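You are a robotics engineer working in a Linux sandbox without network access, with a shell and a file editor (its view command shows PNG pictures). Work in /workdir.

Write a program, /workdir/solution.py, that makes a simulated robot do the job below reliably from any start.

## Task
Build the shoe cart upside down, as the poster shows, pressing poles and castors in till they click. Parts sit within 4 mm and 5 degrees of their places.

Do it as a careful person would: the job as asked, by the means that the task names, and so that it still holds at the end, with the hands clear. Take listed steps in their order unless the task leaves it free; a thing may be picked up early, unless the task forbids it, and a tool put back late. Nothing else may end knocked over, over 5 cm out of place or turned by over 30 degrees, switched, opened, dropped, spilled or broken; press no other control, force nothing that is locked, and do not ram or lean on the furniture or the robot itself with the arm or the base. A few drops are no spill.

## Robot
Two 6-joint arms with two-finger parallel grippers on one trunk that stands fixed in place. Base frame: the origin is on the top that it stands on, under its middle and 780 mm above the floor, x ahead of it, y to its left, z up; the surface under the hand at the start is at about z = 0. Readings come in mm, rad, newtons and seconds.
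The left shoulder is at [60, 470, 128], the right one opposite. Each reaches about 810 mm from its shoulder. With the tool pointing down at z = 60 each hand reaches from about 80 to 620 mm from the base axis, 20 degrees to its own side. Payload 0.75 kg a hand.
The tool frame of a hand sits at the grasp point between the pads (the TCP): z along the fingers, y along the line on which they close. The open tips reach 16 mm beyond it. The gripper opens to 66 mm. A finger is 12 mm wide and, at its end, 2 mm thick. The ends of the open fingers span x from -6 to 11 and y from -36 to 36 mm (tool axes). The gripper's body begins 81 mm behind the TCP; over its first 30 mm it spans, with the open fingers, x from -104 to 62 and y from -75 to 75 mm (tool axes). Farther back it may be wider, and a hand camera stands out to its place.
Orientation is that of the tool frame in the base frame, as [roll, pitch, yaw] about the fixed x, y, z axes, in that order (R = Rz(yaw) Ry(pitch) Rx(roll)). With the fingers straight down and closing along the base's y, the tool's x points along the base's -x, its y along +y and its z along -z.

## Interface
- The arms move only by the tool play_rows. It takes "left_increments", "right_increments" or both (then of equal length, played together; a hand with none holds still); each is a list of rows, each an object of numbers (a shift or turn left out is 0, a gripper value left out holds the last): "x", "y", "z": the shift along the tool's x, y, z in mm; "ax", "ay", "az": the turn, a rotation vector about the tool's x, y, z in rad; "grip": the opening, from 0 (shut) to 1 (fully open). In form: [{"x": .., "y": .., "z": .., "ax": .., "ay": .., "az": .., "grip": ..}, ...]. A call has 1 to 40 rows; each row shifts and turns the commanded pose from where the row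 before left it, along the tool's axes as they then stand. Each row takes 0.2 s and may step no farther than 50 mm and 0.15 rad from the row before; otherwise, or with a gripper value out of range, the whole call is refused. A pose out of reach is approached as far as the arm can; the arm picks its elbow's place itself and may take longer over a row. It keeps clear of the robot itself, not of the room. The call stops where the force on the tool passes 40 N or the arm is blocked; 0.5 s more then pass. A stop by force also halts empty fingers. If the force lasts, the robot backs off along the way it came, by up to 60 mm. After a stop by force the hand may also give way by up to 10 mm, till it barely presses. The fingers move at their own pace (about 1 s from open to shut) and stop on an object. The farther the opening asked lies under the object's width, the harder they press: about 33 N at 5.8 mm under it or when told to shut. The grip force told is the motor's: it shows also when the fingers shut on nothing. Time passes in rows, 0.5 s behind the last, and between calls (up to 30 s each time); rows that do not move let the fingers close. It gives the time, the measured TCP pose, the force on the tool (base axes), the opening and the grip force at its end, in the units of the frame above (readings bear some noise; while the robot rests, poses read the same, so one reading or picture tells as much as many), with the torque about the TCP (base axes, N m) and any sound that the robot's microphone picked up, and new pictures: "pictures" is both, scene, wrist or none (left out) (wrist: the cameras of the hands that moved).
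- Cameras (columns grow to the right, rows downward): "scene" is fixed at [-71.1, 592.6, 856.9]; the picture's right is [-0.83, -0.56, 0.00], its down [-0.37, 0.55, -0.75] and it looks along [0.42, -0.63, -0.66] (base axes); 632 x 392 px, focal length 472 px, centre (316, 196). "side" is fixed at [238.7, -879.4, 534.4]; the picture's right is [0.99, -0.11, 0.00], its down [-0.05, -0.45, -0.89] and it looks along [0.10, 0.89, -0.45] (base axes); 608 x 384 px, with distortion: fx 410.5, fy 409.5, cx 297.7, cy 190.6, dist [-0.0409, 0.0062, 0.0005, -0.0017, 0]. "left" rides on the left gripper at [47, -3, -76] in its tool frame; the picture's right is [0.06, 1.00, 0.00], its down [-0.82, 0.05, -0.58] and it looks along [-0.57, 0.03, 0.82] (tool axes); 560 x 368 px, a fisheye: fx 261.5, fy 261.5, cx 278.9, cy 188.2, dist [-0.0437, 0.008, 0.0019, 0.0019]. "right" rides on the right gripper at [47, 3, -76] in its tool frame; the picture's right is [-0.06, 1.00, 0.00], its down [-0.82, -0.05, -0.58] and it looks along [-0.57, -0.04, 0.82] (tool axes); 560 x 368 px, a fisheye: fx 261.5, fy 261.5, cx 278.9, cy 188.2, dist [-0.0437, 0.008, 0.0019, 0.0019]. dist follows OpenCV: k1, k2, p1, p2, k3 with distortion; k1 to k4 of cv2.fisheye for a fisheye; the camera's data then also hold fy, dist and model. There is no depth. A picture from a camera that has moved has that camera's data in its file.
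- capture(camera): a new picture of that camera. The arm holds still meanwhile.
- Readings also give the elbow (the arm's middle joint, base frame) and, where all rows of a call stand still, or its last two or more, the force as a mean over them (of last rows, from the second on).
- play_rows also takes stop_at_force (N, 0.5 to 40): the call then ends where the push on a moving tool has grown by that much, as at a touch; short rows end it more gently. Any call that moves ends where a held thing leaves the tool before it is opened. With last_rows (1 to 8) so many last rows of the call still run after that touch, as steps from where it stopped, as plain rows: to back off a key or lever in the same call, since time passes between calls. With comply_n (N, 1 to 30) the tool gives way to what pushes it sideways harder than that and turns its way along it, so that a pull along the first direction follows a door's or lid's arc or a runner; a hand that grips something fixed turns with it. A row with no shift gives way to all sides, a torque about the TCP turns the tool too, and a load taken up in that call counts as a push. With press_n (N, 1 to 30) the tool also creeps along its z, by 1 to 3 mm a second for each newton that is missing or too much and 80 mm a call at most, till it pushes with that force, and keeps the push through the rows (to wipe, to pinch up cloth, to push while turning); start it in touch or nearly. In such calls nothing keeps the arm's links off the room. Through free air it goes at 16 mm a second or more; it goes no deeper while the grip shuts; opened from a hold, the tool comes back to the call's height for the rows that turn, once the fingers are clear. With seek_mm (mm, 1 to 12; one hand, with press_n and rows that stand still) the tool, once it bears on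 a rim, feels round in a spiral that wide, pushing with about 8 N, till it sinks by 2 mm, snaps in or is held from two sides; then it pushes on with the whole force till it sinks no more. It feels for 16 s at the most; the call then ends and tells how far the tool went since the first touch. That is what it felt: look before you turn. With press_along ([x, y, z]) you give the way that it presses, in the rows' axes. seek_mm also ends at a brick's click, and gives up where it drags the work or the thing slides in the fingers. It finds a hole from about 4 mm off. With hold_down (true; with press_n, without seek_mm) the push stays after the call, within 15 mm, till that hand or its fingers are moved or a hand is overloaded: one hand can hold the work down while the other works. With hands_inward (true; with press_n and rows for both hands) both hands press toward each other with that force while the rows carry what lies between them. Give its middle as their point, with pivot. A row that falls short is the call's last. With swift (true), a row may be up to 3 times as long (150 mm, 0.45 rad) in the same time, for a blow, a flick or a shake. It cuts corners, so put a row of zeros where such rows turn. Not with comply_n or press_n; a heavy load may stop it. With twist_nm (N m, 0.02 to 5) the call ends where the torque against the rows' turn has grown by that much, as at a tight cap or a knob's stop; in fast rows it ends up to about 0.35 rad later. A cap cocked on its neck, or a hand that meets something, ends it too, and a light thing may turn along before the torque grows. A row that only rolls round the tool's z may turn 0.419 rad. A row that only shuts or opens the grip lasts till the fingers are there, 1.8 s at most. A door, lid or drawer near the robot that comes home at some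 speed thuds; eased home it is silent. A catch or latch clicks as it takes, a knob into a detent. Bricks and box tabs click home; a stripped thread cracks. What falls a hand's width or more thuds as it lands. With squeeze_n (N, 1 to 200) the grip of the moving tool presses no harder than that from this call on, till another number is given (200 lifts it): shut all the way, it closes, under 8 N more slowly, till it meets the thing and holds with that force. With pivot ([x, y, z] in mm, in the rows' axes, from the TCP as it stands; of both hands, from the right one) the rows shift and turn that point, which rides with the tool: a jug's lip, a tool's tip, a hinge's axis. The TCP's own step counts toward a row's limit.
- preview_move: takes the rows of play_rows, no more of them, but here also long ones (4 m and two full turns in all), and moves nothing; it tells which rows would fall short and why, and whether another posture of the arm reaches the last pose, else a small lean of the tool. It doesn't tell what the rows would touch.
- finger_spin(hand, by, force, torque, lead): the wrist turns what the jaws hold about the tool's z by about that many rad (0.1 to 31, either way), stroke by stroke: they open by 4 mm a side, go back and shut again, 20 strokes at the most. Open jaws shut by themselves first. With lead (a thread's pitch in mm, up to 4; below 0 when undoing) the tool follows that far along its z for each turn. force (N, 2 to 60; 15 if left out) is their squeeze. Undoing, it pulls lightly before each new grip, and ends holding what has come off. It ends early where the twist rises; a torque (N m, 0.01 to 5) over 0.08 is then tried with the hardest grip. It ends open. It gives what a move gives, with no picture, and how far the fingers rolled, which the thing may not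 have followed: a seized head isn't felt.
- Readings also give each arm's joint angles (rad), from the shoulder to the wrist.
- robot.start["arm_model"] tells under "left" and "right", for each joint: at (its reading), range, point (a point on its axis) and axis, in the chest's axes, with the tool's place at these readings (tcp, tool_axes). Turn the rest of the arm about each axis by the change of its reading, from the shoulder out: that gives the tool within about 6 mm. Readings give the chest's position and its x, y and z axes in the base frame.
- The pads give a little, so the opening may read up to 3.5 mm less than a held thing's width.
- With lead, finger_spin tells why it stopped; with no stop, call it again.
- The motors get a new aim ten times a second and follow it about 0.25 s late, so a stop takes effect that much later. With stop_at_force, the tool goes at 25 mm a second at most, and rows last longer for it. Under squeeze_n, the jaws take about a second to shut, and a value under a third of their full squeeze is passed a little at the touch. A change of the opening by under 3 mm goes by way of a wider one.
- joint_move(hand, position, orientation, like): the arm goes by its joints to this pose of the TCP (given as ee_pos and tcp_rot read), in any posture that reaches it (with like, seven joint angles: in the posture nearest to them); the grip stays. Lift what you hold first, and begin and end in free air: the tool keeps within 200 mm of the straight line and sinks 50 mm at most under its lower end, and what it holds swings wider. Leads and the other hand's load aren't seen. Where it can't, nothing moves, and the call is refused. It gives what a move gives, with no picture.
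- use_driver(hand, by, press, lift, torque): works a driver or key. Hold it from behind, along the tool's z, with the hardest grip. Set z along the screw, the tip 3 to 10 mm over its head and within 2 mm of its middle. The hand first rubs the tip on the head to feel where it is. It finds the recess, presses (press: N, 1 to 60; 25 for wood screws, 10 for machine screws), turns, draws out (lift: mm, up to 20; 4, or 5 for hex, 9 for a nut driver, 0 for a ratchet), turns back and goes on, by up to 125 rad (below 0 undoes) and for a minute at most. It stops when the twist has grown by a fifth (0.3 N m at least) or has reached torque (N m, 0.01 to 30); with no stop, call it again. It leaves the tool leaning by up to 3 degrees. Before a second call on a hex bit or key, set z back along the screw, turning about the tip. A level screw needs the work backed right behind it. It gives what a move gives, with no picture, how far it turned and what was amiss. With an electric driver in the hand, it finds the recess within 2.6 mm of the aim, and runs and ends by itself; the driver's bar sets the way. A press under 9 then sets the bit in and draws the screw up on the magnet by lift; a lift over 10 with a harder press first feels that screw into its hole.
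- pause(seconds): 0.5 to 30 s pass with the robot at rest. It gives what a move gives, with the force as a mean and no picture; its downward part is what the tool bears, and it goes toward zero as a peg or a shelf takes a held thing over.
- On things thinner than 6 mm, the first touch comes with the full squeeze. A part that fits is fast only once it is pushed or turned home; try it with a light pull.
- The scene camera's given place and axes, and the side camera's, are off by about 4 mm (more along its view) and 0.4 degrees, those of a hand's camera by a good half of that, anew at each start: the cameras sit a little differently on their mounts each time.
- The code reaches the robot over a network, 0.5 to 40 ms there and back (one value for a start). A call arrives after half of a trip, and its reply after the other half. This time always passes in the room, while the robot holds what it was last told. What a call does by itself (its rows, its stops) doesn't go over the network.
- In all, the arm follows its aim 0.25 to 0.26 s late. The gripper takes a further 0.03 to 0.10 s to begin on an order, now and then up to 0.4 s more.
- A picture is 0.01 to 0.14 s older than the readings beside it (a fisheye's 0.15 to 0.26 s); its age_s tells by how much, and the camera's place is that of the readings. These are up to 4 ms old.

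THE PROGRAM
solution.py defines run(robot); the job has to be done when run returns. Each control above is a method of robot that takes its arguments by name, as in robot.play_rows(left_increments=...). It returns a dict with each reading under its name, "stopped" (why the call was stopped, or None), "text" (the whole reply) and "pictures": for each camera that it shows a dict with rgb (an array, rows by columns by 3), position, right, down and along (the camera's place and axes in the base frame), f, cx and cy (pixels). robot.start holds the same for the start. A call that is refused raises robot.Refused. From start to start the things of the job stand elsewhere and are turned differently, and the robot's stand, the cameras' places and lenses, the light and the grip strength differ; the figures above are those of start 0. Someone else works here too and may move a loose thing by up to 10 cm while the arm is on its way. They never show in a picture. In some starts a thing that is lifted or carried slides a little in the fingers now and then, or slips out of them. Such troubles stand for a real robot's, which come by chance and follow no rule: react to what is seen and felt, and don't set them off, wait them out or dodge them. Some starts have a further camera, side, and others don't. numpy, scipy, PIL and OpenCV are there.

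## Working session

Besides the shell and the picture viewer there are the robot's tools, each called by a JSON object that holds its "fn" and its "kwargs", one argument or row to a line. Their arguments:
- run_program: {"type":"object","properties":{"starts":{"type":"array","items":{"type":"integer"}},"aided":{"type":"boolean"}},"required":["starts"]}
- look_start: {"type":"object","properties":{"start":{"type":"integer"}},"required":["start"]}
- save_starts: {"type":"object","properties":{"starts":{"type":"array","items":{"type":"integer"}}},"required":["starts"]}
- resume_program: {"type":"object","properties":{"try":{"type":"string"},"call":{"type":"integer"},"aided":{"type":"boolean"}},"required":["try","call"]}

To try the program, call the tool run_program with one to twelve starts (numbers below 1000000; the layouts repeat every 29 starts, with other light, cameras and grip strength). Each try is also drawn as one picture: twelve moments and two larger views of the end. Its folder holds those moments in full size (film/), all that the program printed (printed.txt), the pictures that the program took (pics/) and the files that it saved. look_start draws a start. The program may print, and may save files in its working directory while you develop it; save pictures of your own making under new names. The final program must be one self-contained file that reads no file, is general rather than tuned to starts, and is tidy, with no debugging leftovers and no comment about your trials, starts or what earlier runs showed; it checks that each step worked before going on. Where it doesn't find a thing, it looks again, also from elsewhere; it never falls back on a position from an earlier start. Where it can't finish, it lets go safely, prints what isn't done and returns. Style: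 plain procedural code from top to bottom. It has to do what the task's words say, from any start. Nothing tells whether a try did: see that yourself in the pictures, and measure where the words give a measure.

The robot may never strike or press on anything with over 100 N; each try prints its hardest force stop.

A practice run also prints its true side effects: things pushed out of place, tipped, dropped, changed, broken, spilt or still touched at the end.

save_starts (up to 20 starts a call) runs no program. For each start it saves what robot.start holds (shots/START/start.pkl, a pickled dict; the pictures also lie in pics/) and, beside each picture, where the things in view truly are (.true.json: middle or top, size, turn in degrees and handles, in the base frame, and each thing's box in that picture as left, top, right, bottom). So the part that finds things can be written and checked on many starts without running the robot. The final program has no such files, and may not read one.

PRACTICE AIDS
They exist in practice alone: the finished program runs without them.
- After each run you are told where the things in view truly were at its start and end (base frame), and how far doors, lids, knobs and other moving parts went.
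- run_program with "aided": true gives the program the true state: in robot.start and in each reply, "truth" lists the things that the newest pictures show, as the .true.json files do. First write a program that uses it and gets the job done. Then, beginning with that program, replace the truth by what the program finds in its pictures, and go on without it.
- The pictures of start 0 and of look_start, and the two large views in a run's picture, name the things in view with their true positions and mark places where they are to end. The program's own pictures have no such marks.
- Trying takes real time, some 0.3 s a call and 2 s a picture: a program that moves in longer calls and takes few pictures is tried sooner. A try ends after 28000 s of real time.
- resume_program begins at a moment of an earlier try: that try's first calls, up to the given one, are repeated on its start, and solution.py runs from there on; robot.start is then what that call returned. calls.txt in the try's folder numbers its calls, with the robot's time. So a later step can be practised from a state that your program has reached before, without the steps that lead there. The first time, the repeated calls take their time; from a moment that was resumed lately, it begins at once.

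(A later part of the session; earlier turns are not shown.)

```bash
cd /workdir && cat src/40_*.py src/50_*.py
```

```text
# ---------------------------------------------------------------- what stands where

WEIGHT = {"blue shelf": 4, "pole": .6, "sleeve": .1, "castor": .3}  # N
MIDDLE = {"white shelf": 17, "blue shelf": 17, "pole": 154, "sleeve": 17, "castor": 40, "rack": 0}
FIXTURES = [(MAST, np.eye(4))] + [(ARM_BASE, SHOULDER[hand]) for hand in OTHER]


def new_part(kind, pose):
    """A part's pose is given in the frame of what it is on: the table, the cart or a hand."""
    part = Record(kind=kind, on="table", pose=pose, corner=None, inspected=False, misses=0)
    S.parts.append(part)
    return part


def place_of(part):
    if part.on == "table":
        return part.pose
    return (S.white.pose if part.on == "cart" else tool(part.on)) @ part.pose


def middle_of(part):
    return (place_of(part) @ shift(z=MIDDLE[part.kind]))[:3, 3]


def body(part):
    return SHAPES[part.kind], place_of(part)


def hand_bodies(T, gap):
    return [(finger_shape(round(gap)), T), (PALM, T)]


def arm_bodies(hand, q=None):
    q = S.q[hand] if q is None else q
    upper, fore, _ = links(hand, q)
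    return [(UPPER_ARM, upper), (FOREARM, fore)] + hand_bodies(true_pose(hand, q), opening(hand))


def blocks_of(bodies):
    return [moved(T, one) for form, T in bodies for one in form.blocks]


def cart_core():
    """A block that keeps the arms from reaching through the cart, unless a part has fallen into it."""
    core = [moved(S.white.pose, block((-120, 120), (-50, 50), (0, 268)))]
    inside = any(clearance(np.r_[middle_of(p), 55][None], core) < 0
                 for p in S.parts if p.on == "table" and p.kind in DRUMS)
    return [] if inside else core


def built_cart():
    """The blocks of the poles and the blue shelf as they will stand."""
    bodies = [(SHAPES["pole"], S.white.pose @ shift(x, y, SEAT["pole"])) for x, y in SOCKETS]
    return blocks_of(bodies + [(SHAPES["blue shelf"], S.white.pose @ shift(z=SEAT["blue shelf"]))]) + cart_core()


def obstacles(hand=None, but=None):
    """The blocks that an arm has to keep clear of; with no hand named, the arms are left out."""
    bodies = FIXTURES + (arm_bodies(OTHER[hand]) if hand else [])
    bodies += [body(part) for part in S.parts if part is not but
               and (part.on not in OTHER or part.on == OTHER.get(hand))]
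    return [TABLE] + S.furniture + blocks_of(bodies) + (cart_core() if S.blue.on == "cart" else [])


def clearance(balls, blocks, far=40):
    """For each set of balls, its least distance from the blocks, told up to far."""
    flat = balls.reshape(-1, 4).T.astype(np.float32)
    least = np.full(flat.shape[1], far, np.float32)
    reach = flat[3] + far
    for T, half, corner in blocks:
        extent = np.abs(T[:3, :3]) @ (half + [corner, corner, 0])
        near = np.flatnonzero(np.abs(flat[1] - np.float32(T[1, 3])) - reach < extent[1])
        for k in (2, 0):
            near = near[np.abs(flat[k, near] - T[k, 3]) - reach[near] < extent[k]]
        if len(near):
            x, y, z = np.abs(T[:3, :3].T @ (flat[:3, near] - T[:3, 3:])) - half[:, None]
            side = np.hypot(x.clip(0), y.clip(0)) + np.maximum(x, y).clip(None, 0) - corner
            distance = np.hypot(side.clip(0), z.clip(0)) + np.maximum(side, z).clip(None, 0)
            least[near] = np.minimum(least[near], distance - flat[3, near])
    return least.reshape(balls.shape[:-1]).min(-1)


def balls_at(form, T, pad=0):
    centres = apply(T, form.balls[:, :3])
    return np.concatenate([centres, 0 * centres[..., :1] + form.balls[:, 3:] + pad], -1)


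def forearm_clearance(hand, q, kind, pose):
    """The room between the forearm and a part that its hand holds at that pose."""
    _, fore, T = links(hand, q)
    return clearance(balls_at(SHAPES[kind], inv(fore) @ T @ pose), FOREARM.blocks)


def arm_clearance(hand, q, gap, blocks, load=None, in_transit=False):
    """The room round an arm at q. Only in transit must fingers and load stay over the clutter."""
    upper, fore, _ = links(hand, q)
    T = true_pose(hand, q)
    clutter = [moved(shift(z=S.clutter_height if in_transit else 18), TABLE)] + S.clutter
    bulk = [balls_at(UPPER_ARM, upper, 6), balls_at(FOREARM, fore, 6), balls_at(PALM, T, 6)]
    fine = [balls_at(finger_shape(round(gap)), T)]
    fine += [balls_at(SHAPES[load.kind], T @ load.pose)] if load else []
    room = np.minimum(clearance(np.concatenate(bulk, -2), blocks + clutter),
                      clearance(np.concatenate(fine, -2), blocks + clutter * in_transit))
    return np.minimum(room, forearm_clearance(hand, q, load.kind, load.pose)) if load else room


# ---------------------------------------------------------------- paths

JOINT_SCALE = np.array([550, 550, 450, 220, 260, 130])  # roughly how far the hand sweeps, mm / rad


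def sweep(a, b):
    return norm((a - b) * JOINT_SCALE, axis=-1)


def route(hand, goal, margin):
    """Postures that lead to the goal with the margin kept, or None. Two random trees are grown."""
    blocks, start = obstacles(hand), S.q[hand].copy()

    def room(q):
        return arm_clearance(hand, q, opening(hand), blocks, S.held[hand], True)

    ends = np.array([start, goal])
    room_at_ends = room(ends) - 1.5

    def free_part(a, b):
        """The postures from a toward b that are free, and whether they get there."""
        q = np.linspace(a, b, int(sweep(a, b) / margin) + 2)[1:]
        needed = (room_at_ends + .12 * sweep(q[:, None], ends)).min(1).clip(None, margin)
        count = np.r_[room(q) >= needed, False].argmin()
        return q[:count], count == len(q)

    def grow(tree, target, length):
        k = sweep(np.array([branch[-1] for branch in tree]), target).argmin()
        root = tree[k][-1]
        share = min(1, length / max(sweep(root, target), 1e-6))
        q, arrived = free_part(root, root + (target - root) * share)
        if len(q):
            tree.append(tree[k] + [q[-1]])
        return len(q) > 0, arrived

    trees, path = ([[start]], [[goal]]), None
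    for k in range(900):
        near, far = trees[k % 2], trees[1 - k % 2]
        centre = ends[S.random.integers(2)] if k % 3 else REST
        sample = np.clip(centre + S.random.normal(size=6) * [.4, .4, .4, .8, .6, .8], LOW, HIGH)
        if (k == 0 or grow(near, sample, 220)[0]) and grow(far, near[-1][-1], np.inf)[1]:
            path = trees[0][-1] + trees[1][-1][-2::-1]
            break
    for _ in range(30 if path else 0):
        if len(path) < 3:
            break
        i, j = sorted(S.random.choice(len(path) - 1, 2, replace=False))
        a, b = (path[k] + (path[k + 1] - path[k]) * S.random.random() for k in (i, j))
        if free_part(path[i], path[j + 1])[1]:
            path = path[:i + 1] + path[j + 1:]
        elif free_part(a, b)[1]:
            path = path[:i + 1] + [a, b] + path[j + 1:]
    return path and path[1:]


# ---------------------------------------------------------------- moving the arms

def read_joints(hand):
    return np.delete(np.array(S.reply[hand + "_joint angles"], float), 2)


def opening(hand):
    return S.reply[hand + "_finger_gap"]


def call(control, **arguments):
    """Use a control of the robot, and keep track of the joints within their backlash."""
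    try:
        reply = getattr(S.robot, control)(**arguments)
    except S.robot.Refused as refusal:
        raise Trouble(f"{control} was refused: {refusal}")
    S.reply = {**S.reply, **reply}
    S.clicks += "snap" in reply["text"] or "click" in reply["text"]
    for hand in OTHER:
        q = read_joints(hand)
        S.q[hand] = np.clip(S.q[hand], q - BACKLASH, q + BACKLASH)
    return reply


def take_up(hand):
    """Command the joints to where they are, so that the commanded posture is known."""
    q = read_joints(hand)
    S.command[hand], S.trim[hand] = q + lead(hand, q, 0), np.zeros(6)
    T = read_pose(hand, S.command[hand])
    call("joint_move", hand=hand, position=T[:3, 3].tolist(),
         orientation=Rotation.from_matrix(T[:3, :3]).as_euler("xyz").tolist(),
         like=np.insert(S.command[hand], 2, 0).tolist())


def play(hand, rows):
    """Play rows. After a stop the commanded posture is not known, so it is set anew."""
    for first in range(0, len(rows), 40):
        reply = call("play_rows", **{hand + "_increments": rows[first:first + 40]})
        if reply["stopped"]:
            take_up(hand)
            raise Trouble(f"the {hand} arm stopped: {reply['stopped']}")


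def drive(hand, commands, pace):
    """Lead the command through the given postures, by about pace mm a row."""
    way = [S.command[hand]]
    for q in commands:
        probe = read_pose(hand, np.linspace(way[-1], q, 9))
        moves = 8 * untwist(inv(probe[:-1]) @ probe[1:])
        count = max(norm(moves[:, :3], axis=1).max() / pace, np.abs(q - way[-1]).max() / .16,
                    norm(moves[:, 3:], axis=1).max() / min(.13, pace / 200))
        way += list(np.linspace(way[-1], q, int(count) + 2)[1:])
    poses = read_pose(hand, np.array(way))
    play(hand, [dict(zip(("x", "y", "z", "ax", "ay", "az"), row))
                for row in untwist(inv(poses[:-1]) @ poses[1:]).tolist()])
    S.command[hand] = way[-1]


def follow(hand, path, pace):
    """Take the joints through the postures, leading them by what weight and friction take."""
    way = np.vstack([S.q[hand], path])
    signs = np.clip(np.diff(way, axis=0) / .002, -1, 1)
    drive(hand, [q + lead(hand, q, sign) + S.trim[hand] for q, sign in zip(path, signs)], pace)
    last_run = np.zeros(6)
    for q in way:
        last_run = np.where(np.abs(way[-1] - q) > .012, np.sign(way[-1] - q), last_run)
    turned = (last_run != 0) & (last_run * (way[-1] - way[0]) < .012)
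    S.q[hand] = np.where(turned, read_joints(hand) - last_run * BACKLASH, S.q[hand])


def within_limits(q):
    """Whether the joints can go there at a pinch."""
    return np.all((q > LOW - .09) & (q < HIGH + .07))


def reach(hand, T):
    q = posture(hand, T)[0]
    if not within_limits(q):
        raise Trouble(f"out of the {hand} arm's reach")
    return q


def travel(hand, goal):
    """Go to a posture, round all that is in the way."""
    if sweep(S.q[hand], goal) > 8:
        path = route(hand, goal, S.margin) or route(hand, goal, S.margin / 2)
        if not path:
            raise Trouble(f"no way for the {hand} arm")
        S.trim[hand] = np.zeros(6)
        follow(hand, path, 30 if S.held[hand] else 42)


def straight_way(start, poses, pace):
    """Poses about pace apart on the straight ways from the start through the given ones."""
    way = [start]
    for T in np.reshape(poses, (-1, 4, 4)):
        count = int(norm(untwist(inv(way[-1]) @ T) * [1, 1, 1, 150, 150, 150]) / pace) + 1
        way += list(between(way[-1], T, np.arange(1, count + 1) / count))
    return np.array(way[1:])


def glide(hand, poses, pace):
    """Go straight to a tool pose, or through several."""
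    way = reach(hand, straight_way(tool(hand), poses, pace))
    if np.abs(np.diff(np.vstack([S.q[hand], way]), axis=0)).max() > 1:
        raise Trouble(f"the {hand} wrist cannot turn that way")
    follow(hand, way, 1.5 * pace)


def settle(hand, T, onward, points, tolerance, pace=15):
    """Bring points that ride on the tool just to where they are with the tool at T. As the joints
    stick, all take a short run in the way in which they are to go on. Gives these ways."""
    q, beyond = reach(hand, np.array([T, at(4 * onward) @ T]))
    way, across = np.where(beyond > q, 1, -1), np.eye(3) - .7 * np.outer(onward, onward)
    runs = ((2 * q - beyond - way * 1.5 / JOINT_SCALE, -way), (q, way))
    for k in range(4):
        back, there = (goal + lead(hand, q, sign) + S.trim[hand] for goal, sign in runs)
        drive(hand, [back] * 2 + [there] * 4, pace)
        S.q[hand] = read_joints(hand) - way * BACKLASH
        misses = (apply(tool(hand), points) - apply(T, points)) @ across
        if norm(misses, axis=1).max() < tolerance * (1 + k / 4):
            break
        S.trim[hand] = np.clip(S.trim[hand] + .85 * (q - S.q[hand]), -.03, .03)
    return way


def relax(hand):
    """Command the arm to where it is, so that it neither pushes nor pulls."""
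    drive(hand, [S.q[hand] + lead(hand, S.q[hand], 0) + S.trim[hand]], 8)


def set_fingers(hand, gap):
    play(hand, [{"grip": float(np.clip(gap / 66, 0, 1))}])


def rest(hand):
    travel(hand, REST)
    if not S.held[hand] and opening(hand) < 60:
        set_fingers(hand, 66)
```

```bash
cd /workdir && cat src/60_*.py
```

```text
# ---------------------------------------------------------------- pictures

def project(lens, points):
    """Pixels of points that are given in the camera's frame."""
    x, y, z = np.moveaxis(points, -1, 0)
    k = lens.get("dist")
    if lens.get("model") == "fisheye":
        radius = np.hypot(x, y) + 1e-9
        angle = np.arctan2(radius, z)
        scale = angle * np.polyval([*k[::-1], 1], angle * angle) / radius
        u, v = x * scale, y * scale
    else:
        u, v = (np.clip(a / np.maximum(z, 1), -1.3, 1.3) for a in (x, y))
        if k is not None:
            square = u * u + v * v
            scale = np.polyval([k[4], k[1], k[0], 1], square)
            u, v = (u * scale + 2 * k[2] * u * v + k[3] * (square + 2 * u * u),
                    v * scale + 2 * k[3] * u * v + k[2] * (square + 2 * v * v))
    return np.stack([lens["cx"] + lens["f"] * u, lens["cy"] + lens.get("fy", lens["f"]) * v], -1)


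def sample(image, pixels):
    """The image's values between its pixels; 0 outside it."""
    flat = pixels.reshape(-1, 2).astype(np.float32)
    table = np.pad(flat, ((0, 512 - len(flat) % 512), (0, 0))).reshape(-1, 512, 2)
    values = cv2.remap(image, table, None, cv2.INTER_LINEAR).reshape((-1,) + image.shape[2:])
    return values[:len(flat)].reshape(pixels.shape[:-1] + image.shape[2:])


def blur(image, sigma):
    return cv2.GaussianBlur(image, (0, 0), sigma)


def camera_pose(picture):
    u, _, v = np.linalg.svd(np.array([picture[k] for k in ("right", "down", "along")]).T)
    return frame(u @ v, picture["position"])


def silhouette(lens, solids, T, grow):
    """Where solids at the camera-frame pose T lie in the picture."""
    mask = np.zeros(lens["rgb"].shape[:2], np.uint8)
    share = np.linspace(0, 1, 5)[:, None, None]
    for solid in solids:
        points = solid.edges[:, 0] * share + solid.edges[:, 1] * (1 - share)
        pixels = project(lens, apply(T, points.reshape(-1, 3)))
        cv2.fillConvexPoly(mask, cv2.convexHull(pixels.round().astype(np.int32)), 1)
    return cv2.dilate(mask, cv2.getStructuringElement(cv2.MORPH_ELLIPSE, (2 * grow + 1,) * 2)) > 0


def free_area(hand, gap, tips_free=False):
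    """The part of a hand camera's picture that shows neither its fingers nor the lens's rim."""
    lens, area = S.lenses[hand], np.zeros(S.lenses[hand]["rgb"].shape[:2], np.float32)
    rows, columns = np.indices(area.shape)
    area[3:-3, 3:-3] = (np.hypot(columns - lens["cx"], rows - lens["cy"]) <= 272)[3:-3, 3:-3]
    fingers = finger_shape(round(gap)).solids[2 * tips_free:]
    return area * ~silhouette(lens, fingers, inv(S.mount[hand]), 12 if tips_free else 4)


def share_in_view(hand, gap, points):
    """How plainly the hand's camera sees points that are given in its frame, on the average."""
    return sample(blur(free_area(hand, gap), 6), project(S.lenses[hand], points)).mean(-1)


def make_view(camera, picture, tips_free=False):
    """A picture made ready for fitting, with the camera's pose and the arms that may hide things."""
    rgb = blur(picture["rgb"].astype(np.float32), .7)
    red, green, blue = np.moveaxis(rgb, -1, 0)
    hues = blur(np.dstack([2 * (red - blue), 3 * green - 1.5 * (red + blue)]), .7)
    view = Record(camera=camera, lens=picture, features=np.dstack([rgb.mean(2), hues]),
                  tints=np.log(rgb + 8) @ np.float32([[1 / 3, 1, -.5], [1 / 3, 0, 1], [1 / 3, -1, -.5]]),
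                  level=blur(rgb.mean(2), 4) + 25, fields={}, usable=np.zeros(red.shape, np.float32),
                  pose=camera_pose(picture), spread=np.array([4, 4, 6, .007, .007, .007]),
                  arms=[b for hand in OTHER if hand != camera for b in arm_bodies(hand)])
    view.usable[3:-3, 3:-3] = 1
    if camera in OTHER:
        view.q, view.pose = S.q[camera].copy(), tool(camera) @ S.mount[camera]
        view.spread = np.array([2, 2, 2, .008, .008, .008])
        view.usable = free_area(camera, opening(camera), tips_free)
    dx, dy = (cv2.Sobel(view.features, -1, *d) / 8 / view.level[..., None] for d in ((1, 0), (0, 1)))
    xx, xy, yy = (blur((a * b).sum(2), 1.2) * view.usable for a, b in ((dx, dx), (dx, dy), (dy, dy)))
    view.grain = np.dstack([xx - yy, 2 * xy]) / (xx + yy + .03 ** 2)[..., None]
    return view


def take(*cameras):
    """New views, taken once the arms have come to rest."""
    call("pause", seconds=.5)
    return [make_view(c, call("capture", camera=c)["pictures"][c]) for c in cameras]


def likeness(view, colour):
    """How much each pixel has the colour, from 0 to 1."""
    if colour not in view.fields:
        tints = np.maximum(view.tints - S.white_tint[view.camera], [DARKEST, -9, -9])
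        view.fields[colour] = np.exp(-.3 * np.float32(((tints - colour[0]) / colour[1]) ** 2).sum(2) ** 1.5)
    return view.fields[colour]


def edge_field(view, colour, softness):
    """For each pixel the grain of the picture's edges, and the way in which the colour ends."""
    if (colour, softness) not in view.fields:
        like = blur(likeness(view, colour), 1.2)
        fall = np.dstack([-.35 * cv2.Sobel(like, -1, *d) * view.usable for d in ((1, 0), (0, 1))])
        view.fields[colour, softness] = blur(np.dstack([view.grain, fall]), softness)
    return view.fields[colour, softness]


# ---------------------------------------------------------------- fitting shapes to edges

def hidden(bodies, eye, points):
    """Which of the points have one of the bodies between them and the eye."""
    result = np.zeros(len(points), bool)
    length = norm(points - eye, axis=1)
    rays = (points - eye) / length[:, None]
    for form, T in bodies:
        origin, local = (eye - T[:3, 3]) @ T[:3, :3], rays @ T[:3, :3]
        for solid in form.solids:
            middle = solid.middle - origin
            near = np.flatnonzero(middle @ middle - (local @ middle) ** 2 < solid.radius ** 2)
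            if len(near):
                slope = local[near] @ solid.planes[:, :3].T + 1e-9
                depth = -(solid.planes[:, :3] @ origin + solid.planes[:, 3] + .15) / slope
                enter = np.where(slope < 0, depth, 0).max(1)
                leave = np.where(slope > 0, depth, np.inf).min(1)
                result[near] |= (enter < leave) & (enter < length[near] - 1)
    return result


def contour(form, eye):
    """Points on the shape's edges that face the eye, and the steps along them, anticlockwise."""
    pieces = [form.lines[(unit(eye - form.lines[:, 0]) * form.lines[:, 2]).sum(1) > .12, :2]]
    for solid in form.solids:
        one, two = (((eye - solid.edges[:, 0]) * solid.edges[:, k]).sum(1) > 0 for k in (2, 3))
        ends = solid.edges[(one != two) | (one & two & solid.crease), :2]
        inward = (np.cross(ends[:, 1] - ends[:, 0], eye - ends[:, 0]) * (solid.middle - ends[:, 0])).sum(1)
        pieces.append(np.where(inward[:, None, None] < 0, ends, ends[:, ::-1]))
    a, b = np.vstack(pieces).transpose(1, 0, 2)
    count = np.maximum(1, np.round(norm(b - a, axis=1) / form.step)).astype(int)
    k = np.repeat(np.arange(len(a)), count)
    along = ((b - a) / count[:, None])[k]
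    return a[k] + along * (np.arange(len(k)) - (np.cumsum(count) - count)[k] + .5)[:, None], along


def edges(view, camera, bodies, others):
    """The bodies' edge points that the camera sees: in space, in the picture, normals, weights."""
    eye, points, along = camera[:3, 3], [], []
    for form, T in bodies:
        p, a = contour(form, (eye - T[:3, 3]) @ T[:3, :3])
        points.append(apply(T, p))
        along.append(a @ T[:3, :3].T)
    points, along = np.vstack(points), np.vstack(along)
    local = apply(inv(camera), points)
    pixels = project(view.lens, local)
    tangent = (project(view.lens, local + .02 * along @ camera[:3, :3]) - pixels) * 50
    seen = (sample(view.usable, pixels) > .9) & (local[:, 2] > 5) & (norm(tangent, axis=1) > .2)
    seen[seen] = ~hidden(bodies + others + view.arms, eye, points[seen])
    return (points[seen], pixels[seen], unit(tangent[seen])[:, ::-1] * [-1, 1],
            np.minimum(norm(tangent[seen], axis=1) / 4, 1))


def nearest_edge(view, pixels, normals, span):
    """How far along each normal the picture has an edge, and how clear that is."""
    offsets = steps(-span - 1.5, span + 1.5, .5)
    line = pixels[:, None] + normals[:, None] * offsets[:, None]
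    side = normals[:, None, ::-1] * [1, -1]
    values = sum(sample(view.features, line + k * side) for k in (-1, 0, 1)) / 3
    slope = norm(values[:, 4:] - values[:, :-4], axis=2) / 2
    slope *= (sample(view.usable, line[:, 2:-2]) > .9) / (sample(view.level, pixels)[:, None] + 1e-3)
    before, here, after, offsets = slope[:, :-2], slope[:, 1:-1], slope[:, 2:], offsets[3:-3]
    peak = (here >= before) & (here > after) & (here > .012)
    best = (peak * here / (here + .08) * np.exp(-1.4 * (offsets / span) ** 2)).argmax(1)
    a, b, c, found = (m[np.arange(len(best)), best] for m in (before, here, after, peak))
    offset = offsets[best] + .25 * (a - c) / np.minimum(a - 2 * b + c, -1e-6)
    return found * offset, found * b / (b + .04)


def thing(parts, pivot, spread, pose=None):
    """Parts that move as one in a fit, about the pivot and by about the spread along its axes."""
    move = np.eye(4) if pose is None else pose @ inv(place_of(parts[0]))
    return Record(parts=parts, pose=pivot, spread=np.array(spread, float),
                  bodies=[(SHAPES[p.kind], inv(pivot) @ move @ place_of(p)) for p in parts])


def placed(item, pose):
    return [(form, pose @ T) for form, T in item.bodies]


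def bystanders(things):
    """The bodies that are not being fitted, but may hide those that are."""
    fitted = {id(part) for item in things for part in item.parts}
    return [body(part) for part in S.parts if id(part) not in fitted]


def fit(views, things, spans=(6, 4, 3, 2, 2)):
    """Adjust the cameras and the things together till the things' edges lie on the pictures'.

    Gives the cameras' and the things' new poses, each first part's pose, how much of each thing's
    outline was found (and, by view, found and expected) and the covariance of the adjustments.
    """
    items, n, others = views + things, len(views), bystanders(things)
    spread = np.array([item.spread for item in items])
    x, prior = np.zeros(spread.size), np.eye(spread.size)
    poses, tally = np.array([item.pose for item in items]), np.zeros((n, len(things), 2))
    for span in spans:
        rows, bodies = [], [placed(item, T) for item, T in zip(things, poses[n:])]
        for i, j in np.ndindex(n, len(things)):
            view, rest_of = views[i], sum(bodies[:j] + bodies[j + 1:], others)
            points, pixels, normals, weight = edges(view, poses[i], bodies[j], rest_of)
            offset, clear = nearest_edge(view, pixels, normals, span)
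            tally[i, j] = weight @ (clear * np.exp(-offset ** 2 / 2)), weight.sum()
            local = apply(inv(poses[i]), points)
            nudged = project(view.lens, local[:, None] + .01 * np.eye(3)) - pixels[:, None]
            pull = (nudged * normals[:, None]).sum(2) * 100 @ poses[i, :3, :3].T
            slopes = np.zeros((len(points),) + spread.shape)
            for k, sign in ((i, -1), (n + j, 1)):
                moment = np.cross(points - poses[k, :3, 3], pull)
                slopes[:, k] = sign * np.c_[pull @ poses[k, :3, :3], moment @ poses[k, :3, :3]]
            rows.append(((slopes * spread).reshape(len(points), x.size), offset, weight * clear))
        slopes, offset, weight = (np.concatenate(column) for column in zip(*rows))
        change = 0 * x
        for scale in np.maximum(span / np.array([1, 2, 3.5, 3.5]), .6):
            trust = weight / ((1 + ((offset - slopes @ change) / scale) ** 2) * (1 + span / 4)) ** 2
            information = slopes.T @ (slopes * trust[:, None]) + prior
            change = np.linalg.solve(information, slopes.T @ (trust * offset) - x)
        x, poses = x + change, poses @ twist(change.reshape(-1, 6) * spread)
    found, expected = tally.sum(0).T
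    return Record(cameras=poses[:n], poses=poses[n:], tally=tally, effort=x @ x,
                  places=[T @ item.bodies[0][1] for item, T in zip(things, poses[n:])],
                  scores=found / (expected + 3),
                  covariance=inv(information) * np.outer(spread, spread))


def agreement(views, item, moves, softness=.1, count=100):
    """How well the thing's outline suits edges and colours after each of the given small moves."""
    total, weights = np.zeros(len(moves)), 3
    bodies, others = placed(item, item.pose), bystanders([item])
    for view, colour in product(views, {form.colour: None for form, _ in bodies}):
        own = [b for b in bodies if b[0].colour == colour]
        points, _, normals, weight = edges(view, view.pose, own, bodies + others)
        some = slice(None, None, len(points) // count + 1)
        x, y = normals[some].T
        pixels = project(view.lens, apply(inv(view.pose) @ moves, points[some]))
        field = sample(edge_field(view, colour, softness), pixels)
        expected = np.c_[x * x - y * y, 2 * x * y, x, y] * weight[some, None] * some.step
        total += field.reshape(len(moves), -1) @ expected.ravel()
        weights += weight.sum()
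    return total / weights


def about(pivot, offsets):
    """Moves by the given shifts and turns in the pivot's frame."""
    return pivot @ twist(offsets) @ inv(pivot)


def aligned(view, item, span):
    """The view with its hand turned at the wrist, by up to span, so that it best suits the thing."""
    turns = grid([0], [0], [0], *[steps(-span, span, .011)] * 2, steps(-span, span, .02))
    wrist = backed(view.pose @ inv(S.mount[view.camera]), HAND_LENGTH)
    moves = about(frame(view.pose[:3, :3], wrist[:3, 3]), turns[norm(turns, axis=1) <= span])
    best = moves[agreement([view], item, moves, 2.5).argmax()]
    return Record(**{**vars(view), "pose": inv(best) @ view.pose})


def search(views, item, company=(), seeds=3):
    """The best fit of a thing that may lie off by its whole spread, along with other things."""
    offsets = np.zeros((1, 6))
    for scale, softness in ((1, 2.5), (.35, 1.2), (.12, .1)):
        parents = offsets[np.arange(1000) % len(offsets)]
        tries = np.vstack([offsets, parents + S.random.normal(size=(1000, 6)) * item.spread * scale])
        merit = agreement(views, item, about(item.pose, tries), softness)
        merit -= .002 * ((tries / item.spread) ** 2).sum(1)
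        offsets = []
        while len(offsets) < 12 and merit.max() > -np.inf:
            offsets.append(tries[merit.argmax()])
            merit[norm((tries - offsets[-1]) / item.spread, axis=1) < scale + .2] = -np.inf
        offsets = np.array(offsets)
    starts = [item] + [Record(**{**vars(item), "pose": item.pose @ twist(x)}) for x in offsets[:seeds]]
    return max((fit(views, [start, *company]) for start in starts), key=lambda f: f.scores.sum())


# ---------------------------------------------------------------- choosing where to look from

def look_at(hand, point, distance, elevations=(50, 90), unlike=(), show=None, novelty=None, avoid=()):
    """Bring a hand's camera to where it sees the point, from another side than the given eyes
    and clear of the bodies to avoid. Gives the view, or None."""
    n, draw = 5000, S.random.uniform
    show = point + grid(*[(-20, 20)] * 3) if show is None else show
    lengths = distance * draw(.85, 1.5, n)
    T = (at(point) @ rz(draw(-np.pi, np.pi, n)) @ ry(np.pi / 2 + draw(*elevations, n) * DEG)
         @ shift(z=-lengths) @ rz(draw(-np.pi, np.pi, n)) @ rx(draw(-12, 12, n) * DEG)
         @ ry(draw(12, 50, n) * DEG) @ at(-S.mount[hand][:3, 3]))
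    q, possible = posture(hand, T)
    q, cameras, lengths = q[possible], T[possible] @ S.mount[hand], lengths[possible]
    eyes = cameras[:, :3, 3]
    cost = 2.5 * lengths / distance + .5 * strain(q) + sweep(q, S.q[hand]) / 900
    cost += 6 * (1 - share_in_view(hand, opening(hand), apply(inv(cameras), show)))
    cost += novelty(q) if novelty else 0
    for eye in unlike:
        cost += 3 * (unit(eyes - point) @ unit(eye - point)) ** 2
    best, blocks = [], obstacles(hand) + blocks_of(avoid)
    for some in np.array_split(cost.argsort(), 5):
        if len(best) < 25 and len(some):
            room = arm_clearance(hand, q[some], opening(hand), blocks, S.held[hand], True)
            best = [*best, *some[room > S.margin]][:25]
    screens = FIXTURES + arm_bodies(OTHER[hand])
    screens += [body(p) for p in S.parts if norm(middle_of(p) - point) > 30]
    probes = point + 11 * np.vstack([np.eye(3)[:2], -np.eye(3)[:2], [0, 0, 0]])
    best.sort(key=lambda k: cost[k] + 3 * hidden(screens, eyes[k], probes).mean())
    for k in best[:3]:
        try:
            travel(hand, q[k])
            return take(hand)[0]
        except Trouble as trouble:
            print("looking from elsewhere:", trouble)
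    return None
```

```bash
cd /workdir && cat src/70_*.py src/75_*.py src/78_*.py
```

```text
# ---------------------------------------------------------------- finding things by colour

# How each kind looks from above as it lies: heights, half length, half width, free margin.
FOOTPRINT = {"white shelf": ((24,), 180, 115, 15), "blue shelf": ((24,), 180, 115, 15),
             "pole": ((10, 28), 130, 7, 12), "sleeve": ((14, 25, 36), 11, 11, 14),
             "castor": ((26, 44, 62), 18, 18, 18)}
CELL = 3
TABLE_X, TABLE_Y = steps(21, 750, CELL), steps(-621, 621, CELL)


def open_area(view):
    """The picture's parts that show neither its rim nor an arm nor what stands up from the cart."""
    if "open" not in view.fields:
        screens = view.arms + [body(p) for p in S.parts if p.on == "cart" and p is not S.blue]
        masks = [silhouette(view.lens, form.solids, inv(view.pose) @ T, 2) for form, T in screens]
        view.fields["open"] = view.usable * ~np.any(masks, 0)
    return view.fields["open"]


def tints_at(view, points):
    pixels = project(view.lens, apply(inv(view.pose), points))
    return sample(view.tints, pixels)[sample(open_area(view), pixels) > .9]


def colour_at(view, colour, points):
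    pixels = project(view.lens, apply(inv(view.pose), points))
    return sample(likeness(view, colour) * open_area(view), pixels)


def guess_white(view):
    """Tell from the table's wood how white will look to this camera."""
    tints = tints_at(view, grid(TABLE_X[30:-10:4], TABLE_Y[::4], [0]))
    wood = tints[tints[:, 1] >= np.percentile(tints[:, 1], 60)]
    S.white_tint[view.camera] = np.median(wood, 0) - WOOD[0]


def learn_white(views):
    """Note how the white shelf looks in one camera's views."""
    deck = apply(S.white.pose, grid(steps(-140, 140, 20), steps(-80, 40, 20), [20]))
    S.white_tint[views[0].camera] = np.median(np.vstack([tints_at(v, deck) for v in views]), 0)


def note_room(views, abreast, doubt):
    """Place the room by where the table's wood ends at the wall."""
    xs, balance = steps(560, 860, 3), 0
    points = grid(xs, abreast + steps(-500, 300, 10), [0])
    for view in views:
        seen = sample(open_area(view), project(view.lens, apply(inv(view.pose), points)))
        balance += (colour_at(view, WOOD, points) - .25 * seen).reshape(len(xs), -1).sum(1)
    corner = shift(xs[np.cumsum(balance).argmax()] - doubt, abreast)
    S.furniture, S.clutter = ([moved(corner, b) for b in blocks] for blocks in (FURNITURE, SIDE_CLUTTER))


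def colour_plan(colour, views, height):
    """How much the level at that height has the colour, seen from above."""
    points = grid(TABLE_X, TABLE_Y, [height]).reshape(len(TABLE_X), len(TABLE_Y), 3)
    total, weights = 3e-10, 1e-9
    for view in views:
        pixels = project(view.lens, apply(inv(view.pose), points))
        rays = points - view.pose[:3, 3]
        sharpness = view.lens["f"] * rays[..., 2] / (rays ** 2).sum(2)
        weight = sample(open_area(view), pixels) * sharpness ** 4
        total, weights = total + weight * sample(likeness(view, colour), pixels), weights + weight
    return np.float32(total / weights)


def spots(kind, views, count, known=(), floor=0):
    """Places, with a heading, where the floor has a patch like that kind, off the known blocks.
    The floor is the table, or else the fitted blue shelf at the height given."""
    heights, length, width, margin = FOOTPRINT[kind]
    heights = floor + np.array(heights)
    cells, count_out = grid(TABLE_X, TABLE_Y, [24]), int((np.hypot(length, width) + margin) / CELL)
    side = CELL * steps(-count_out, count_out, 1)
    plans = [colour_plan(SHAPES[kind].colour, views, height) for height in heights]
    response, best = np.zeros(len(cells)), np.zeros((len(cells), 2))
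    for yaw in steps(-90, 88, 2) * DEG if length > width else [0]:
        x, y, _ = np.abs(apply(rz(-yaw), grid(side, side, [0]))).T.reshape(3, len(side), -1)
        out = np.maximum(x - length, y - width) if length > width else np.hypot(x, y) - width
        inside, around = out <= 0, (out > margin / 3) & (out < margin)
        kernel = inside / inside.sum() - around / around.sum()
        for height, plan in zip(heights, plans):
            here = cv2.filter2D(plan, -1, kernel, borderType=cv2.BORDER_CONSTANT).ravel()
            best[here > response], response = (height, yaw), np.maximum(here, response)
    cells[:, 2], result = best[:, 0], []
    response[clearance(np.c_[cells, 0 * response][:, None], known) < 5] = 0
    if floor and kind in DRUMS:
        response[(np.abs(apply(inv(S.white.pose), cells)[:, :2]) > (180, 115)).any(1)] = 0
    while len(result) < count and response.max() > .12:
        result.append(at(cells[response.argmax()]) @ rz(best[response.argmax(), 1]))
        x, y, _ = np.abs(apply(inv(result[-1]), cells)).T
        response[(x < length + margin) & (y < width + margin)] = 0
    return result


def held_still(view):
    return Record(**{**vars(view), "spread": view.spread / 50})


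def find_shelf(shelf, views):
    """Find a shelf on the table. It is level, unless it would then run into the other one."""
    other, fits = blocks_of([body(S.blue if shelf is S.white else S.white)]), []
    for spot in spots(shelf.kind, views, 2):
        pose = raised(spot, -spot[2, 3])
        found = search(views, thing([shelf], pose, (8, 8, .5, .002, .002, .03), pose))
        if shelf is S.blue and clearance(balls_at(SHAPES[shelf.kind], found.places[0]), other) < -6:
            pose = raised(found.places[0], 14)
            found = search(views, thing([shelf], pose, (8, 8, 3, .08, .04, .03), pose))
        fits.append(found)
    best = max(fits, key=lambda f: f.tally[..., 0].sum(), default=None)
    if not best or best.scores[0] < .35:
        return False
    shelf.pose = best.places[0]
    return True


def find_cart(base, views):
    """Find the white shelf with all that is fitted to it, by its uppermost shelf."""
    kind, floor = ("blue shelf", SEAT["blue shelf"]) if S.blue.on == "cart" else (base.kind, 0)
    parts = [base] + [p for p in S.parts if p.on == "cart"]
    poses = [base.pose] + [raised(spot, -spot[2, 3]) for spot in spots(kind, views, 2, floor=floor)]
    best = max((search(views, thing(parts, T, (8, 8, 2, .002, .002, .03), T)) for T in poses),
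               key=lambda f: f.tally[..., 0].sum())
    if best.scores[0] > .4:
        base.pose = best.places[0]
    return best.scores[0] > .4


def with_pose(view, pose):
    return Record(**{**vars(view), "pose": pose})


def lone(part, form, pose, spread=(6, .2)):
    """A shape at a pose that stands for the part in a fit."""
    return Record(parts=[part], pose=pose, spread=np.repeat(spread, 3), bodies=[(form, np.eye(4))])


def find_drum(part, spot, views):
    """The best fits of a small part's main cylinder near the spot, whichever way it points."""
    drum, guesses = DRUMS[part.kind][0], []
    shifts = grid(steps(-16, 16, 2), steps(-16, 16, 2), (-12, 0, 12))
    tilts = (0, 1), (90, 10), (18, 6), (36, 12), (54, 16), (72, 18)
    for tilt, count in tilts[:2] if (part.kind, part.on) == ("sleeve", "table") else tilts:
        for yaw in np.arange(count) * (180 if tilt == 90 else 360) / count:
            item = lone(part, drum, at(spot) @ rz(yaw * DEG) @ ry(tilt * DEG))
            merit, offsets = 0, []
            for view in views:
                moves = shifts @ view.pose[:3, :3].T
                suits = agreement([view], item, at(moves), 1.8, 60) - (norm(moves, axis=1) / 90) ** 2
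                merit, offsets = merit + suits.max(), offsets + [moves[suits.argmax()]]
            guesses.append((merit, item.pose, np.array(offsets)))
    fits = []
    for _, pose, offsets in sorted(guesses, key=lambda g: -g[0])[:4]:
        rays = [unit(spot + offset - view.pose[:3, 3]) for offset, view in zip(offsets, views)]
        across = np.array([np.eye(3) - .85 * np.outer(ray, ray) for ray in rays])
        common = np.linalg.solve(across.sum(0), np.einsum("nij,nj->i", across, offsets))
        shifted = [with_pose(view, at(a @ (common - offset)) @ view.pose)
                   for view, a, offset in zip(views, across, offsets)]
        fits.append(judged(shifted, lone(part, drum, at(common) @ pose), (5, 4, 3)))
    return sorted(fits, key=lambda f: -f.merit)


def coverage(views, form, pose):
    """How much of its colour a shape covers, less what it covers of others, per view in cm^2."""
    total = 0
    for view in views:
        local = inv(view.pose) @ pose
        if ("cover", form.colour) not in view.fields:
            like = likeness(view, form.colour)
            view.fields["cover", form.colour] = np.clip(5 * like - 1, -1, 1) * open_area(view)
        inside = silhouette(view.lens, form.solids[:3], local, 0)
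        pixel = norm(apply(local, [form.solids[0].middle])) / view.lens["f"]
        total += view.fields["cover", form.colour][inside].sum() * pixel ** 2
    return total / 100 / len(views)


def judged(views, item, spans=(5, 4, 3, 2, 2)):
    """A fit of one thing, with the adjusted views and a merit that counts edges and colour."""
    found = fit(views, [item], spans)
    found.views = [with_pose(view, T) for view, T in zip(views, found.cameras)]
    suits = agreement(found.views, with_pose(item, found.poses[0]), np.eye(4)[None])[0]
    found.merit = (found.scores[0] + suits) / 2
    return found


def loose(part, pose, slack=6, turn=.15):
    """A part that may lie off the pose every way."""
    spread = {"pole": (slack, slack, 2 * slack, turn / 3, turn / 3, 1e-4),
              "sleeve": (slack, slack, slack, turn, turn, 1e-4)}.get(part.kind, np.repeat([slack, turn], 3))
    return thing([part], pose @ shift(z=MIDDLE[part.kind]), spread, pose)


def recognise(part, spot, views):
    """The best fit of a small part however it lies near the spot, and its lead over other poses."""
    form, inside, fits = SHAPES[part.kind], DRUMS[part.kind][1], []
    for drum in find_drum(part, spot, views)[:2]:
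        turns = grid((0, 180), steps(0, 345, 15)) * DEG if part.kind == "castor" else np.zeros((1, 2))
        poses = drum.poses[0] @ rx(turns[:, 0]) @ rz(turns[:, 1]) @ inv(inside)
        suits = np.array([coverage(drum.views, form, T) - 9 * (T[2, 3] < -10) for T in poses])
        fits += [judged(drum.views, loose(part, T)) for T in poses[(-suits).argsort()[:8]]]
    outline = np.array([f.tally[..., 1].sum() + 1 for f in fits])
    ranks = np.array([(f.merit - .4) * length / outline.mean() + coverage(f.views, form, f.places[0]) / 20
                      for f, length in zip(fits, outline)])
    best = fits[ranks.argmax()]
    unlike = [norm(untwist(inv(best.places[0]) @ f.places[0])[3:]) > 25 * DEG for f in fits]
    best.lead = ranks.max() - ranks[unlike].max(initial=0) if part.kind == "castor" else 1
    return best


def find_pole(pole, spot, views):
    """The best fit of a pole that is seen at the spot, at any height. Its tip is at the dark end."""
    tip, spread = grid([0], [0], steps(265, 305, 5)), (3, 3, 10, .015, .015, 1e-4)
    ray = spot[:3, 3] - min((view.pose[:3, 3] for view in views), key=lambda eye: norm(eye - spot[:3, 3]))
    fits = []
    for height, way in product(FOOTPRINT["pole"][0], (1, -1)):
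        pose = at(ray * (height - spot[2, 3]) / ray[2]) @ spot @ ry(way * 90 * DEG) @ shift(z=-130)
        found = search(views, thing([pole], pose @ shift(z=154), spread, pose), seeds=1)
        fits.append(judged(views, thing([pole], found.poses[0], spread, found.places[0]), (2, 2)))
        points = apply(found.places[0], tip)
        dark = np.array([(colour_at(v, BLACK, points).sum(), len(tints_at(v, points))) for v in views]).sum(0)
        fits[-1].merit += .4 * (dark[0] + .5) / (dark[1] + 2) - .4
    return max(fits, key=lambda f: f.merit)


# ---------------------------------------------------------------- calibration

def measure_mount(hand):
    """Find where the hand's camera really sits, from how it sees the open fingers."""
    view = make_view(hand, S.reply["pictures"][hand], tips_free=True)
    guess_white(view)
    tips = []
    for x, y in ((0, 0), (2, 0), (-2, 0), (0, 2), (0, -2)):
        fingers = Record(parts=[], pose=tool(hand) @ shift(x, y), spread=np.repeat([1.5, 1e-4], 3),
                         bodies=[(finger_shape(round(opening(hand))), np.eye(4))])
        tips.append(fit([held_still(view)], [fingers], (5, 4, 3, 2, 2)))
    best = max(tips, key=lambda f: f.scores[0])
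    S.mount[hand] = inv(best.poses[0]) @ best.cameras[0]


def sightings_in(view, doubt):
    """The shelves' poses as a hand's camera sees them, and how to weigh errors of these."""
    view.pose = true_pose(view.camera, view.q) @ S.mount[view.camera]
    both = thing([S.white, S.blue], S.white.pose, np.full(6, 1e-4))
    free = Record(**{**vars(aligned(view, both, doubt)), "spread": np.repeat([10, .05], 3)})
    free.pose, result = fit([free], [both], (10, 8, 6, 4)).cameras[0], []
    for shelf in both.parts:
        found = fit([held_still(free)], [thing([shelf], shelf.pose, np.repeat([10, .04], 3))])
        if found.scores[0] > .55 and found.tally[0, 0, 0] > 35:
            covariance = 6 * found.covariance[6:, 6:] + np.diag(np.repeat([1.3, .004], 3) ** 2)
            result.append(Record(view=view, shelf=shelf, seen=inv(found.cameras[0]) @ found.places[0],
                                 weights=np.linalg.cholesky(inv(covariance)).T))
    view.fields.clear()
    return result


def solve_arms(sightings, guesses):
    """The arms' errors and the shelves' poses that best explain the sightings."""
    shelves = [S.white, S.blue]
    corners = np.c_[SOCKETS, np.zeros(4)]
    spread = np.r_[ERROR_SPREAD, ERROR_SPREAD, np.tile([7, 7, 15, .1, .1, .02], 2)]
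    joints = np.array([s.view.q for s in sightings])
    left = np.array([s.view.camera == "left" for s in sightings])[:, None, None]
    which = [int(s.shelf is S.blue) for s in sightings]
    seen, weights = (np.array([vars(s)[k] for s in sightings]) for k in ("seen", "weights"))

    def unpack(x):
        x = x * spread
        return dict(left=x[:18], right=x[18:36]), np.array(guesses) @ twist(x[36:].reshape(2, 6))

    def misfit(x):
        errors, poses = unpack(x)
        cameras = np.where(left, *[true_pose(h, joints, errors[h]) @ S.mount[h] for h in OTHER])
        off = np.einsum("nij,nj->ni", weights, untwist(inv(cameras @ seen) @ poses[which]))
        off /= (1 + (off ** 2).sum(1, keepdims=True) / 30) ** .35
        heights = np.sort(apply(poses, corners)[..., 2], axis=1)
        heights[:, 2:] /= (1 + heights[:, 2:] ** 2) ** .45  # one side may rest on something
        return np.r_[x, off.ravel(), heights.ravel()]

    S.errors, poses = unpack(least_squares(misfit, 0 * spread, max_nfev=12).x)
    for shelf, pose in zip(shelves, poses):
        shelf.pose = pose


def find_shelves():
    """Find both shelves roughly in the fixed camera's picture, with the arms out of its way."""
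    table = grid(steps(150, 600, 50), steps(-150, 450, 50), [20])
    for camera in [c for c in ("scene", "side", "scene") if c in S.cameras]:
        eye = np.array(S.robot.start["pictures"][camera]["position"])
        for hand in OTHER:
            asides = REST + grid(steps(-1.5, 0, .3), (-.5, 0, .4), [0], [0], [0], [0])
            asides = asides[arm_clearance(hand, asides, 66, obstacles(hand), None, True) > S.margin]
            travel(hand, min(asides, key=lambda q: hidden(arm_bodies(hand, q), eye, table).mean()
                             + sweep(q, S.q[hand]) / 20000))
        view = take(camera)[0]
        guess_white(view)
        if all(find_shelf(shelf, [held_still(view)]) for shelf in (S.white, S.blue, S.white)):
            learn_white([view])
            note_room([view], S.white.pose[1, 3], 20)
            return
    raise Trouble("the shelves were not found")


def calibrate():
    """Let each arm look at the shelves from many postures, to learn how its readings err."""
    guesses, views, sightings = [S.white.pose, S.blue.pose], {hand: [] for hand in OTHER}, []
    bosses = np.vstack([apply(T, np.c_[SOCKETS, np.full(4, SHELF_TOP)]) for T in guesses])
    for hand, share in (("left", .5), ("right", .15)):
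        point, tried = middle_of(S.white) * (1 - share) + middle_of(S.blue) * share, []

        def novelty(q):
            apart = [norm((q - p) * [1, 1, 1, 1, 1.5, .6], axis=1) for p in tried]
            return -2.5 * np.min(apart, 0).clip(0, 1.5) if tried else 0

        while len(views[hand]) < 6 and len(tried) < 12:
            known = len(views[hand]) >= 2
            S.margin = 26 if known else 38
            view = look_at(hand, point, 330, (25, 85) if known else (50, 80),
                           show=bosses[:8 if hand == "left" else 4], novelty=novelty)
            tried.append(S.q[hand])
            found = sightings_in(view, .09 if known else .15) if view else []
            if found:
                views[hand].append(view)
                sightings += found
                solve_arms(sightings, guesses)
        if len(views[hand]) < 4:
            raise Trouble(f"the {hand} arm could not be calibrated")
        rest(hand)
    solve_arms([s for hand in OTHER for v in views[hand] for s in sightings_in(v, .03)], guesses)
    for hand in OTHER:
        learn_white(views[hand])
    note_room(views["left"] + views["right"], S.white.pose[1, 3], 0)
    S.margin = 18


# ---------------------------------------------------------------- searching the table

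# Where the hands look for parts: beside the shelves first, then over the rest of the table.
FIRST_LOOKS = [(190, -100), (400, -100), (610, -100), (610, -310), (400, -310), (190, -310)]
MORE_LOOKS = [(330, -250), (500, -200), (550, -500), (330, -500), (610, 110), (400, 110), (170, 110),
              (200, 310), (400, 310), (600, 300)]
TOP_DECK = 288  # the height of the fitted blue shelf's deck


def of_kind(kind, on=None):
    return [part for part in S.parts if part.kind == kind and on in (None, part.on)]


def forget(part):
    S.parts = [p for p in S.parts if p is not part]


def best_views(views, point):
    """Up to three views that show what is round the point well."""
    def quality(view):
        local = apply(inv(view.pose), point + grid(*[(-18, 18)] * 3))
        return sample(open_area(view), project(view.lens, local)).mean() ** 2 / norm(local.mean(0))

    return sorted((v for v in views if quality(v) > .001), key=quality, reverse=True)[:3]


def close_look(point, eyes=()):
    """A view from near by, with whichever hand is free and gets there."""
    hands = sorted(OTHER, key=lambda hand: norm(SHOULDER[hand][:3, 3] - point))
    views = (look_at(hand, point, 150, (40, 90), eyes) for hand in hands if not S.held[hand])
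    return next((view for view in views if view), None)


def known_blocks(but=None):
    bodies = [body(p) for p in S.parts if p.kind != "rack" and p is not but]
    return blocks_of(FIXTURES + bodies) + S.furniture[:1]


def inspect(part):
    """Look at a small part from several sides till its pose is sure. Gives the fit, or None."""
    point, views, found = (part.pose @ DRUMS[part.kind][1])[:3, 3], [], None
    for _ in range(4):
        view = close_look(point, [v.pose[:3, 3] for v in views])
        views += [view] if view else []
        if len(views) >= 2 or (views and not view):
            near = [T[:3, 3] for T in spots(part.kind, views, 3, known_blocks(part), TOP_DECK * (point[2] > 200))
                    if 8 < norm(T[:3, 3] - point) < 50]
            found = max((recognise(part, p, views) for p in [point] + near[:1]), key=lambda f: f.merit)
            if found.merit < .45 or (found.merit > .65 and found.lead > .04) or not view:
                break
    return found if found and found.merit > .55 else None


def is_free(part):
    """Whether the part's middle lies outside all other things that are known."""
    return clearance(np.r_[middle_of(part), 0][None], known_blocks(part)) > 4


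def add_found(kind, views):
    """Note the parts of a kind that the views show and that are not known yet."""
    part, finds = Record(kind=kind, on="table", pose=np.eye(4)), []
    for floor in (0, TOP_DECK) if S.blue.on == "cart" else (0,):
        for spot in spots(kind, views, 7 - len(of_kind(kind)), known_blocks(), floor):
            near = best_views(views, spot[:3, 3])
            if near:
                finds.append(find_pole(part, spot, views) if kind == "pole"
                             else recognise(part, spot[:3, 3], near))
    for found in sorted(finds, key=lambda f: -f.merit):
        part.pose = found.places[0]
        if len(of_kind(kind)) < 4 and found.merit > (.65 if kind == "pole" else .42) and is_free(part):
            doubtful = kind != "pole" and (found.merit < .7 or len(found.views) < 2)
            found = inspect(part) if doubtful else found
            part.pose = found.places[0] if found else part.pose
            if found and is_free(part):
                new_part(kind, part.pose).inspected = doubtful


def add_rack(views):
    poles = np.array([p.pose @ shift(z=154) for p in of_kind("pole", "table")])
    x, y, _ = np.median(poles[:, :3, 2], 0)
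    rack = new_part("rack", at(np.r_[np.median(poles[:, :2, 3], 0), 28]) @ rz(np.arctan2(y, x)))
    found = search(views, thing([rack], rack.pose, (4, 3, .5, .001, .001, .01)))
    if found.scores[0] > .25:
        rack.pose = found.places[0]


def survey(kinds, near=None):
    """Search till four parts of each kind are known, beginning near the given point."""
    looks, views = [np.array([x, y, 15.]) for x, y in FIRST_LOOKS + MORE_LOOKS], []
    if near is not None:
        looks.sort(key=lambda point: norm(point[:2] - near[:2]))
        looks.insert(0, np.r_[near[:2], 15])
        if S.blue.on == "cart":
            looks.insert(1, middle_of(S.blue))
    for k, point in enumerate(looks):
        hand = "left" if point[1] > 60 else "right"
        if not S.held[OTHER[hand]]:
            rest(OTHER[hand])
        view = look_at(hand, point, 250, (50 if point[2] < 200 else 25, 90),
                       show=point + grid(*[(-100, 0, 100)] * 2, [0]))
        views += [view] if view else []
        if view and (near is not None or k + 1 >= len(FIRST_LOOKS)):
            for kind in [kind for kind in kinds if len(of_kind(kind)) < 4]:
                add_found(kind, views)
                for one in views:
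                    one.fields.clear()
                if len(of_kind("pole", "table")) == 4 and not of_kind("rack"):
                    add_rack(views)
            if all(len(of_kind(kind)) == 4 for kind in kinds):
                break
```

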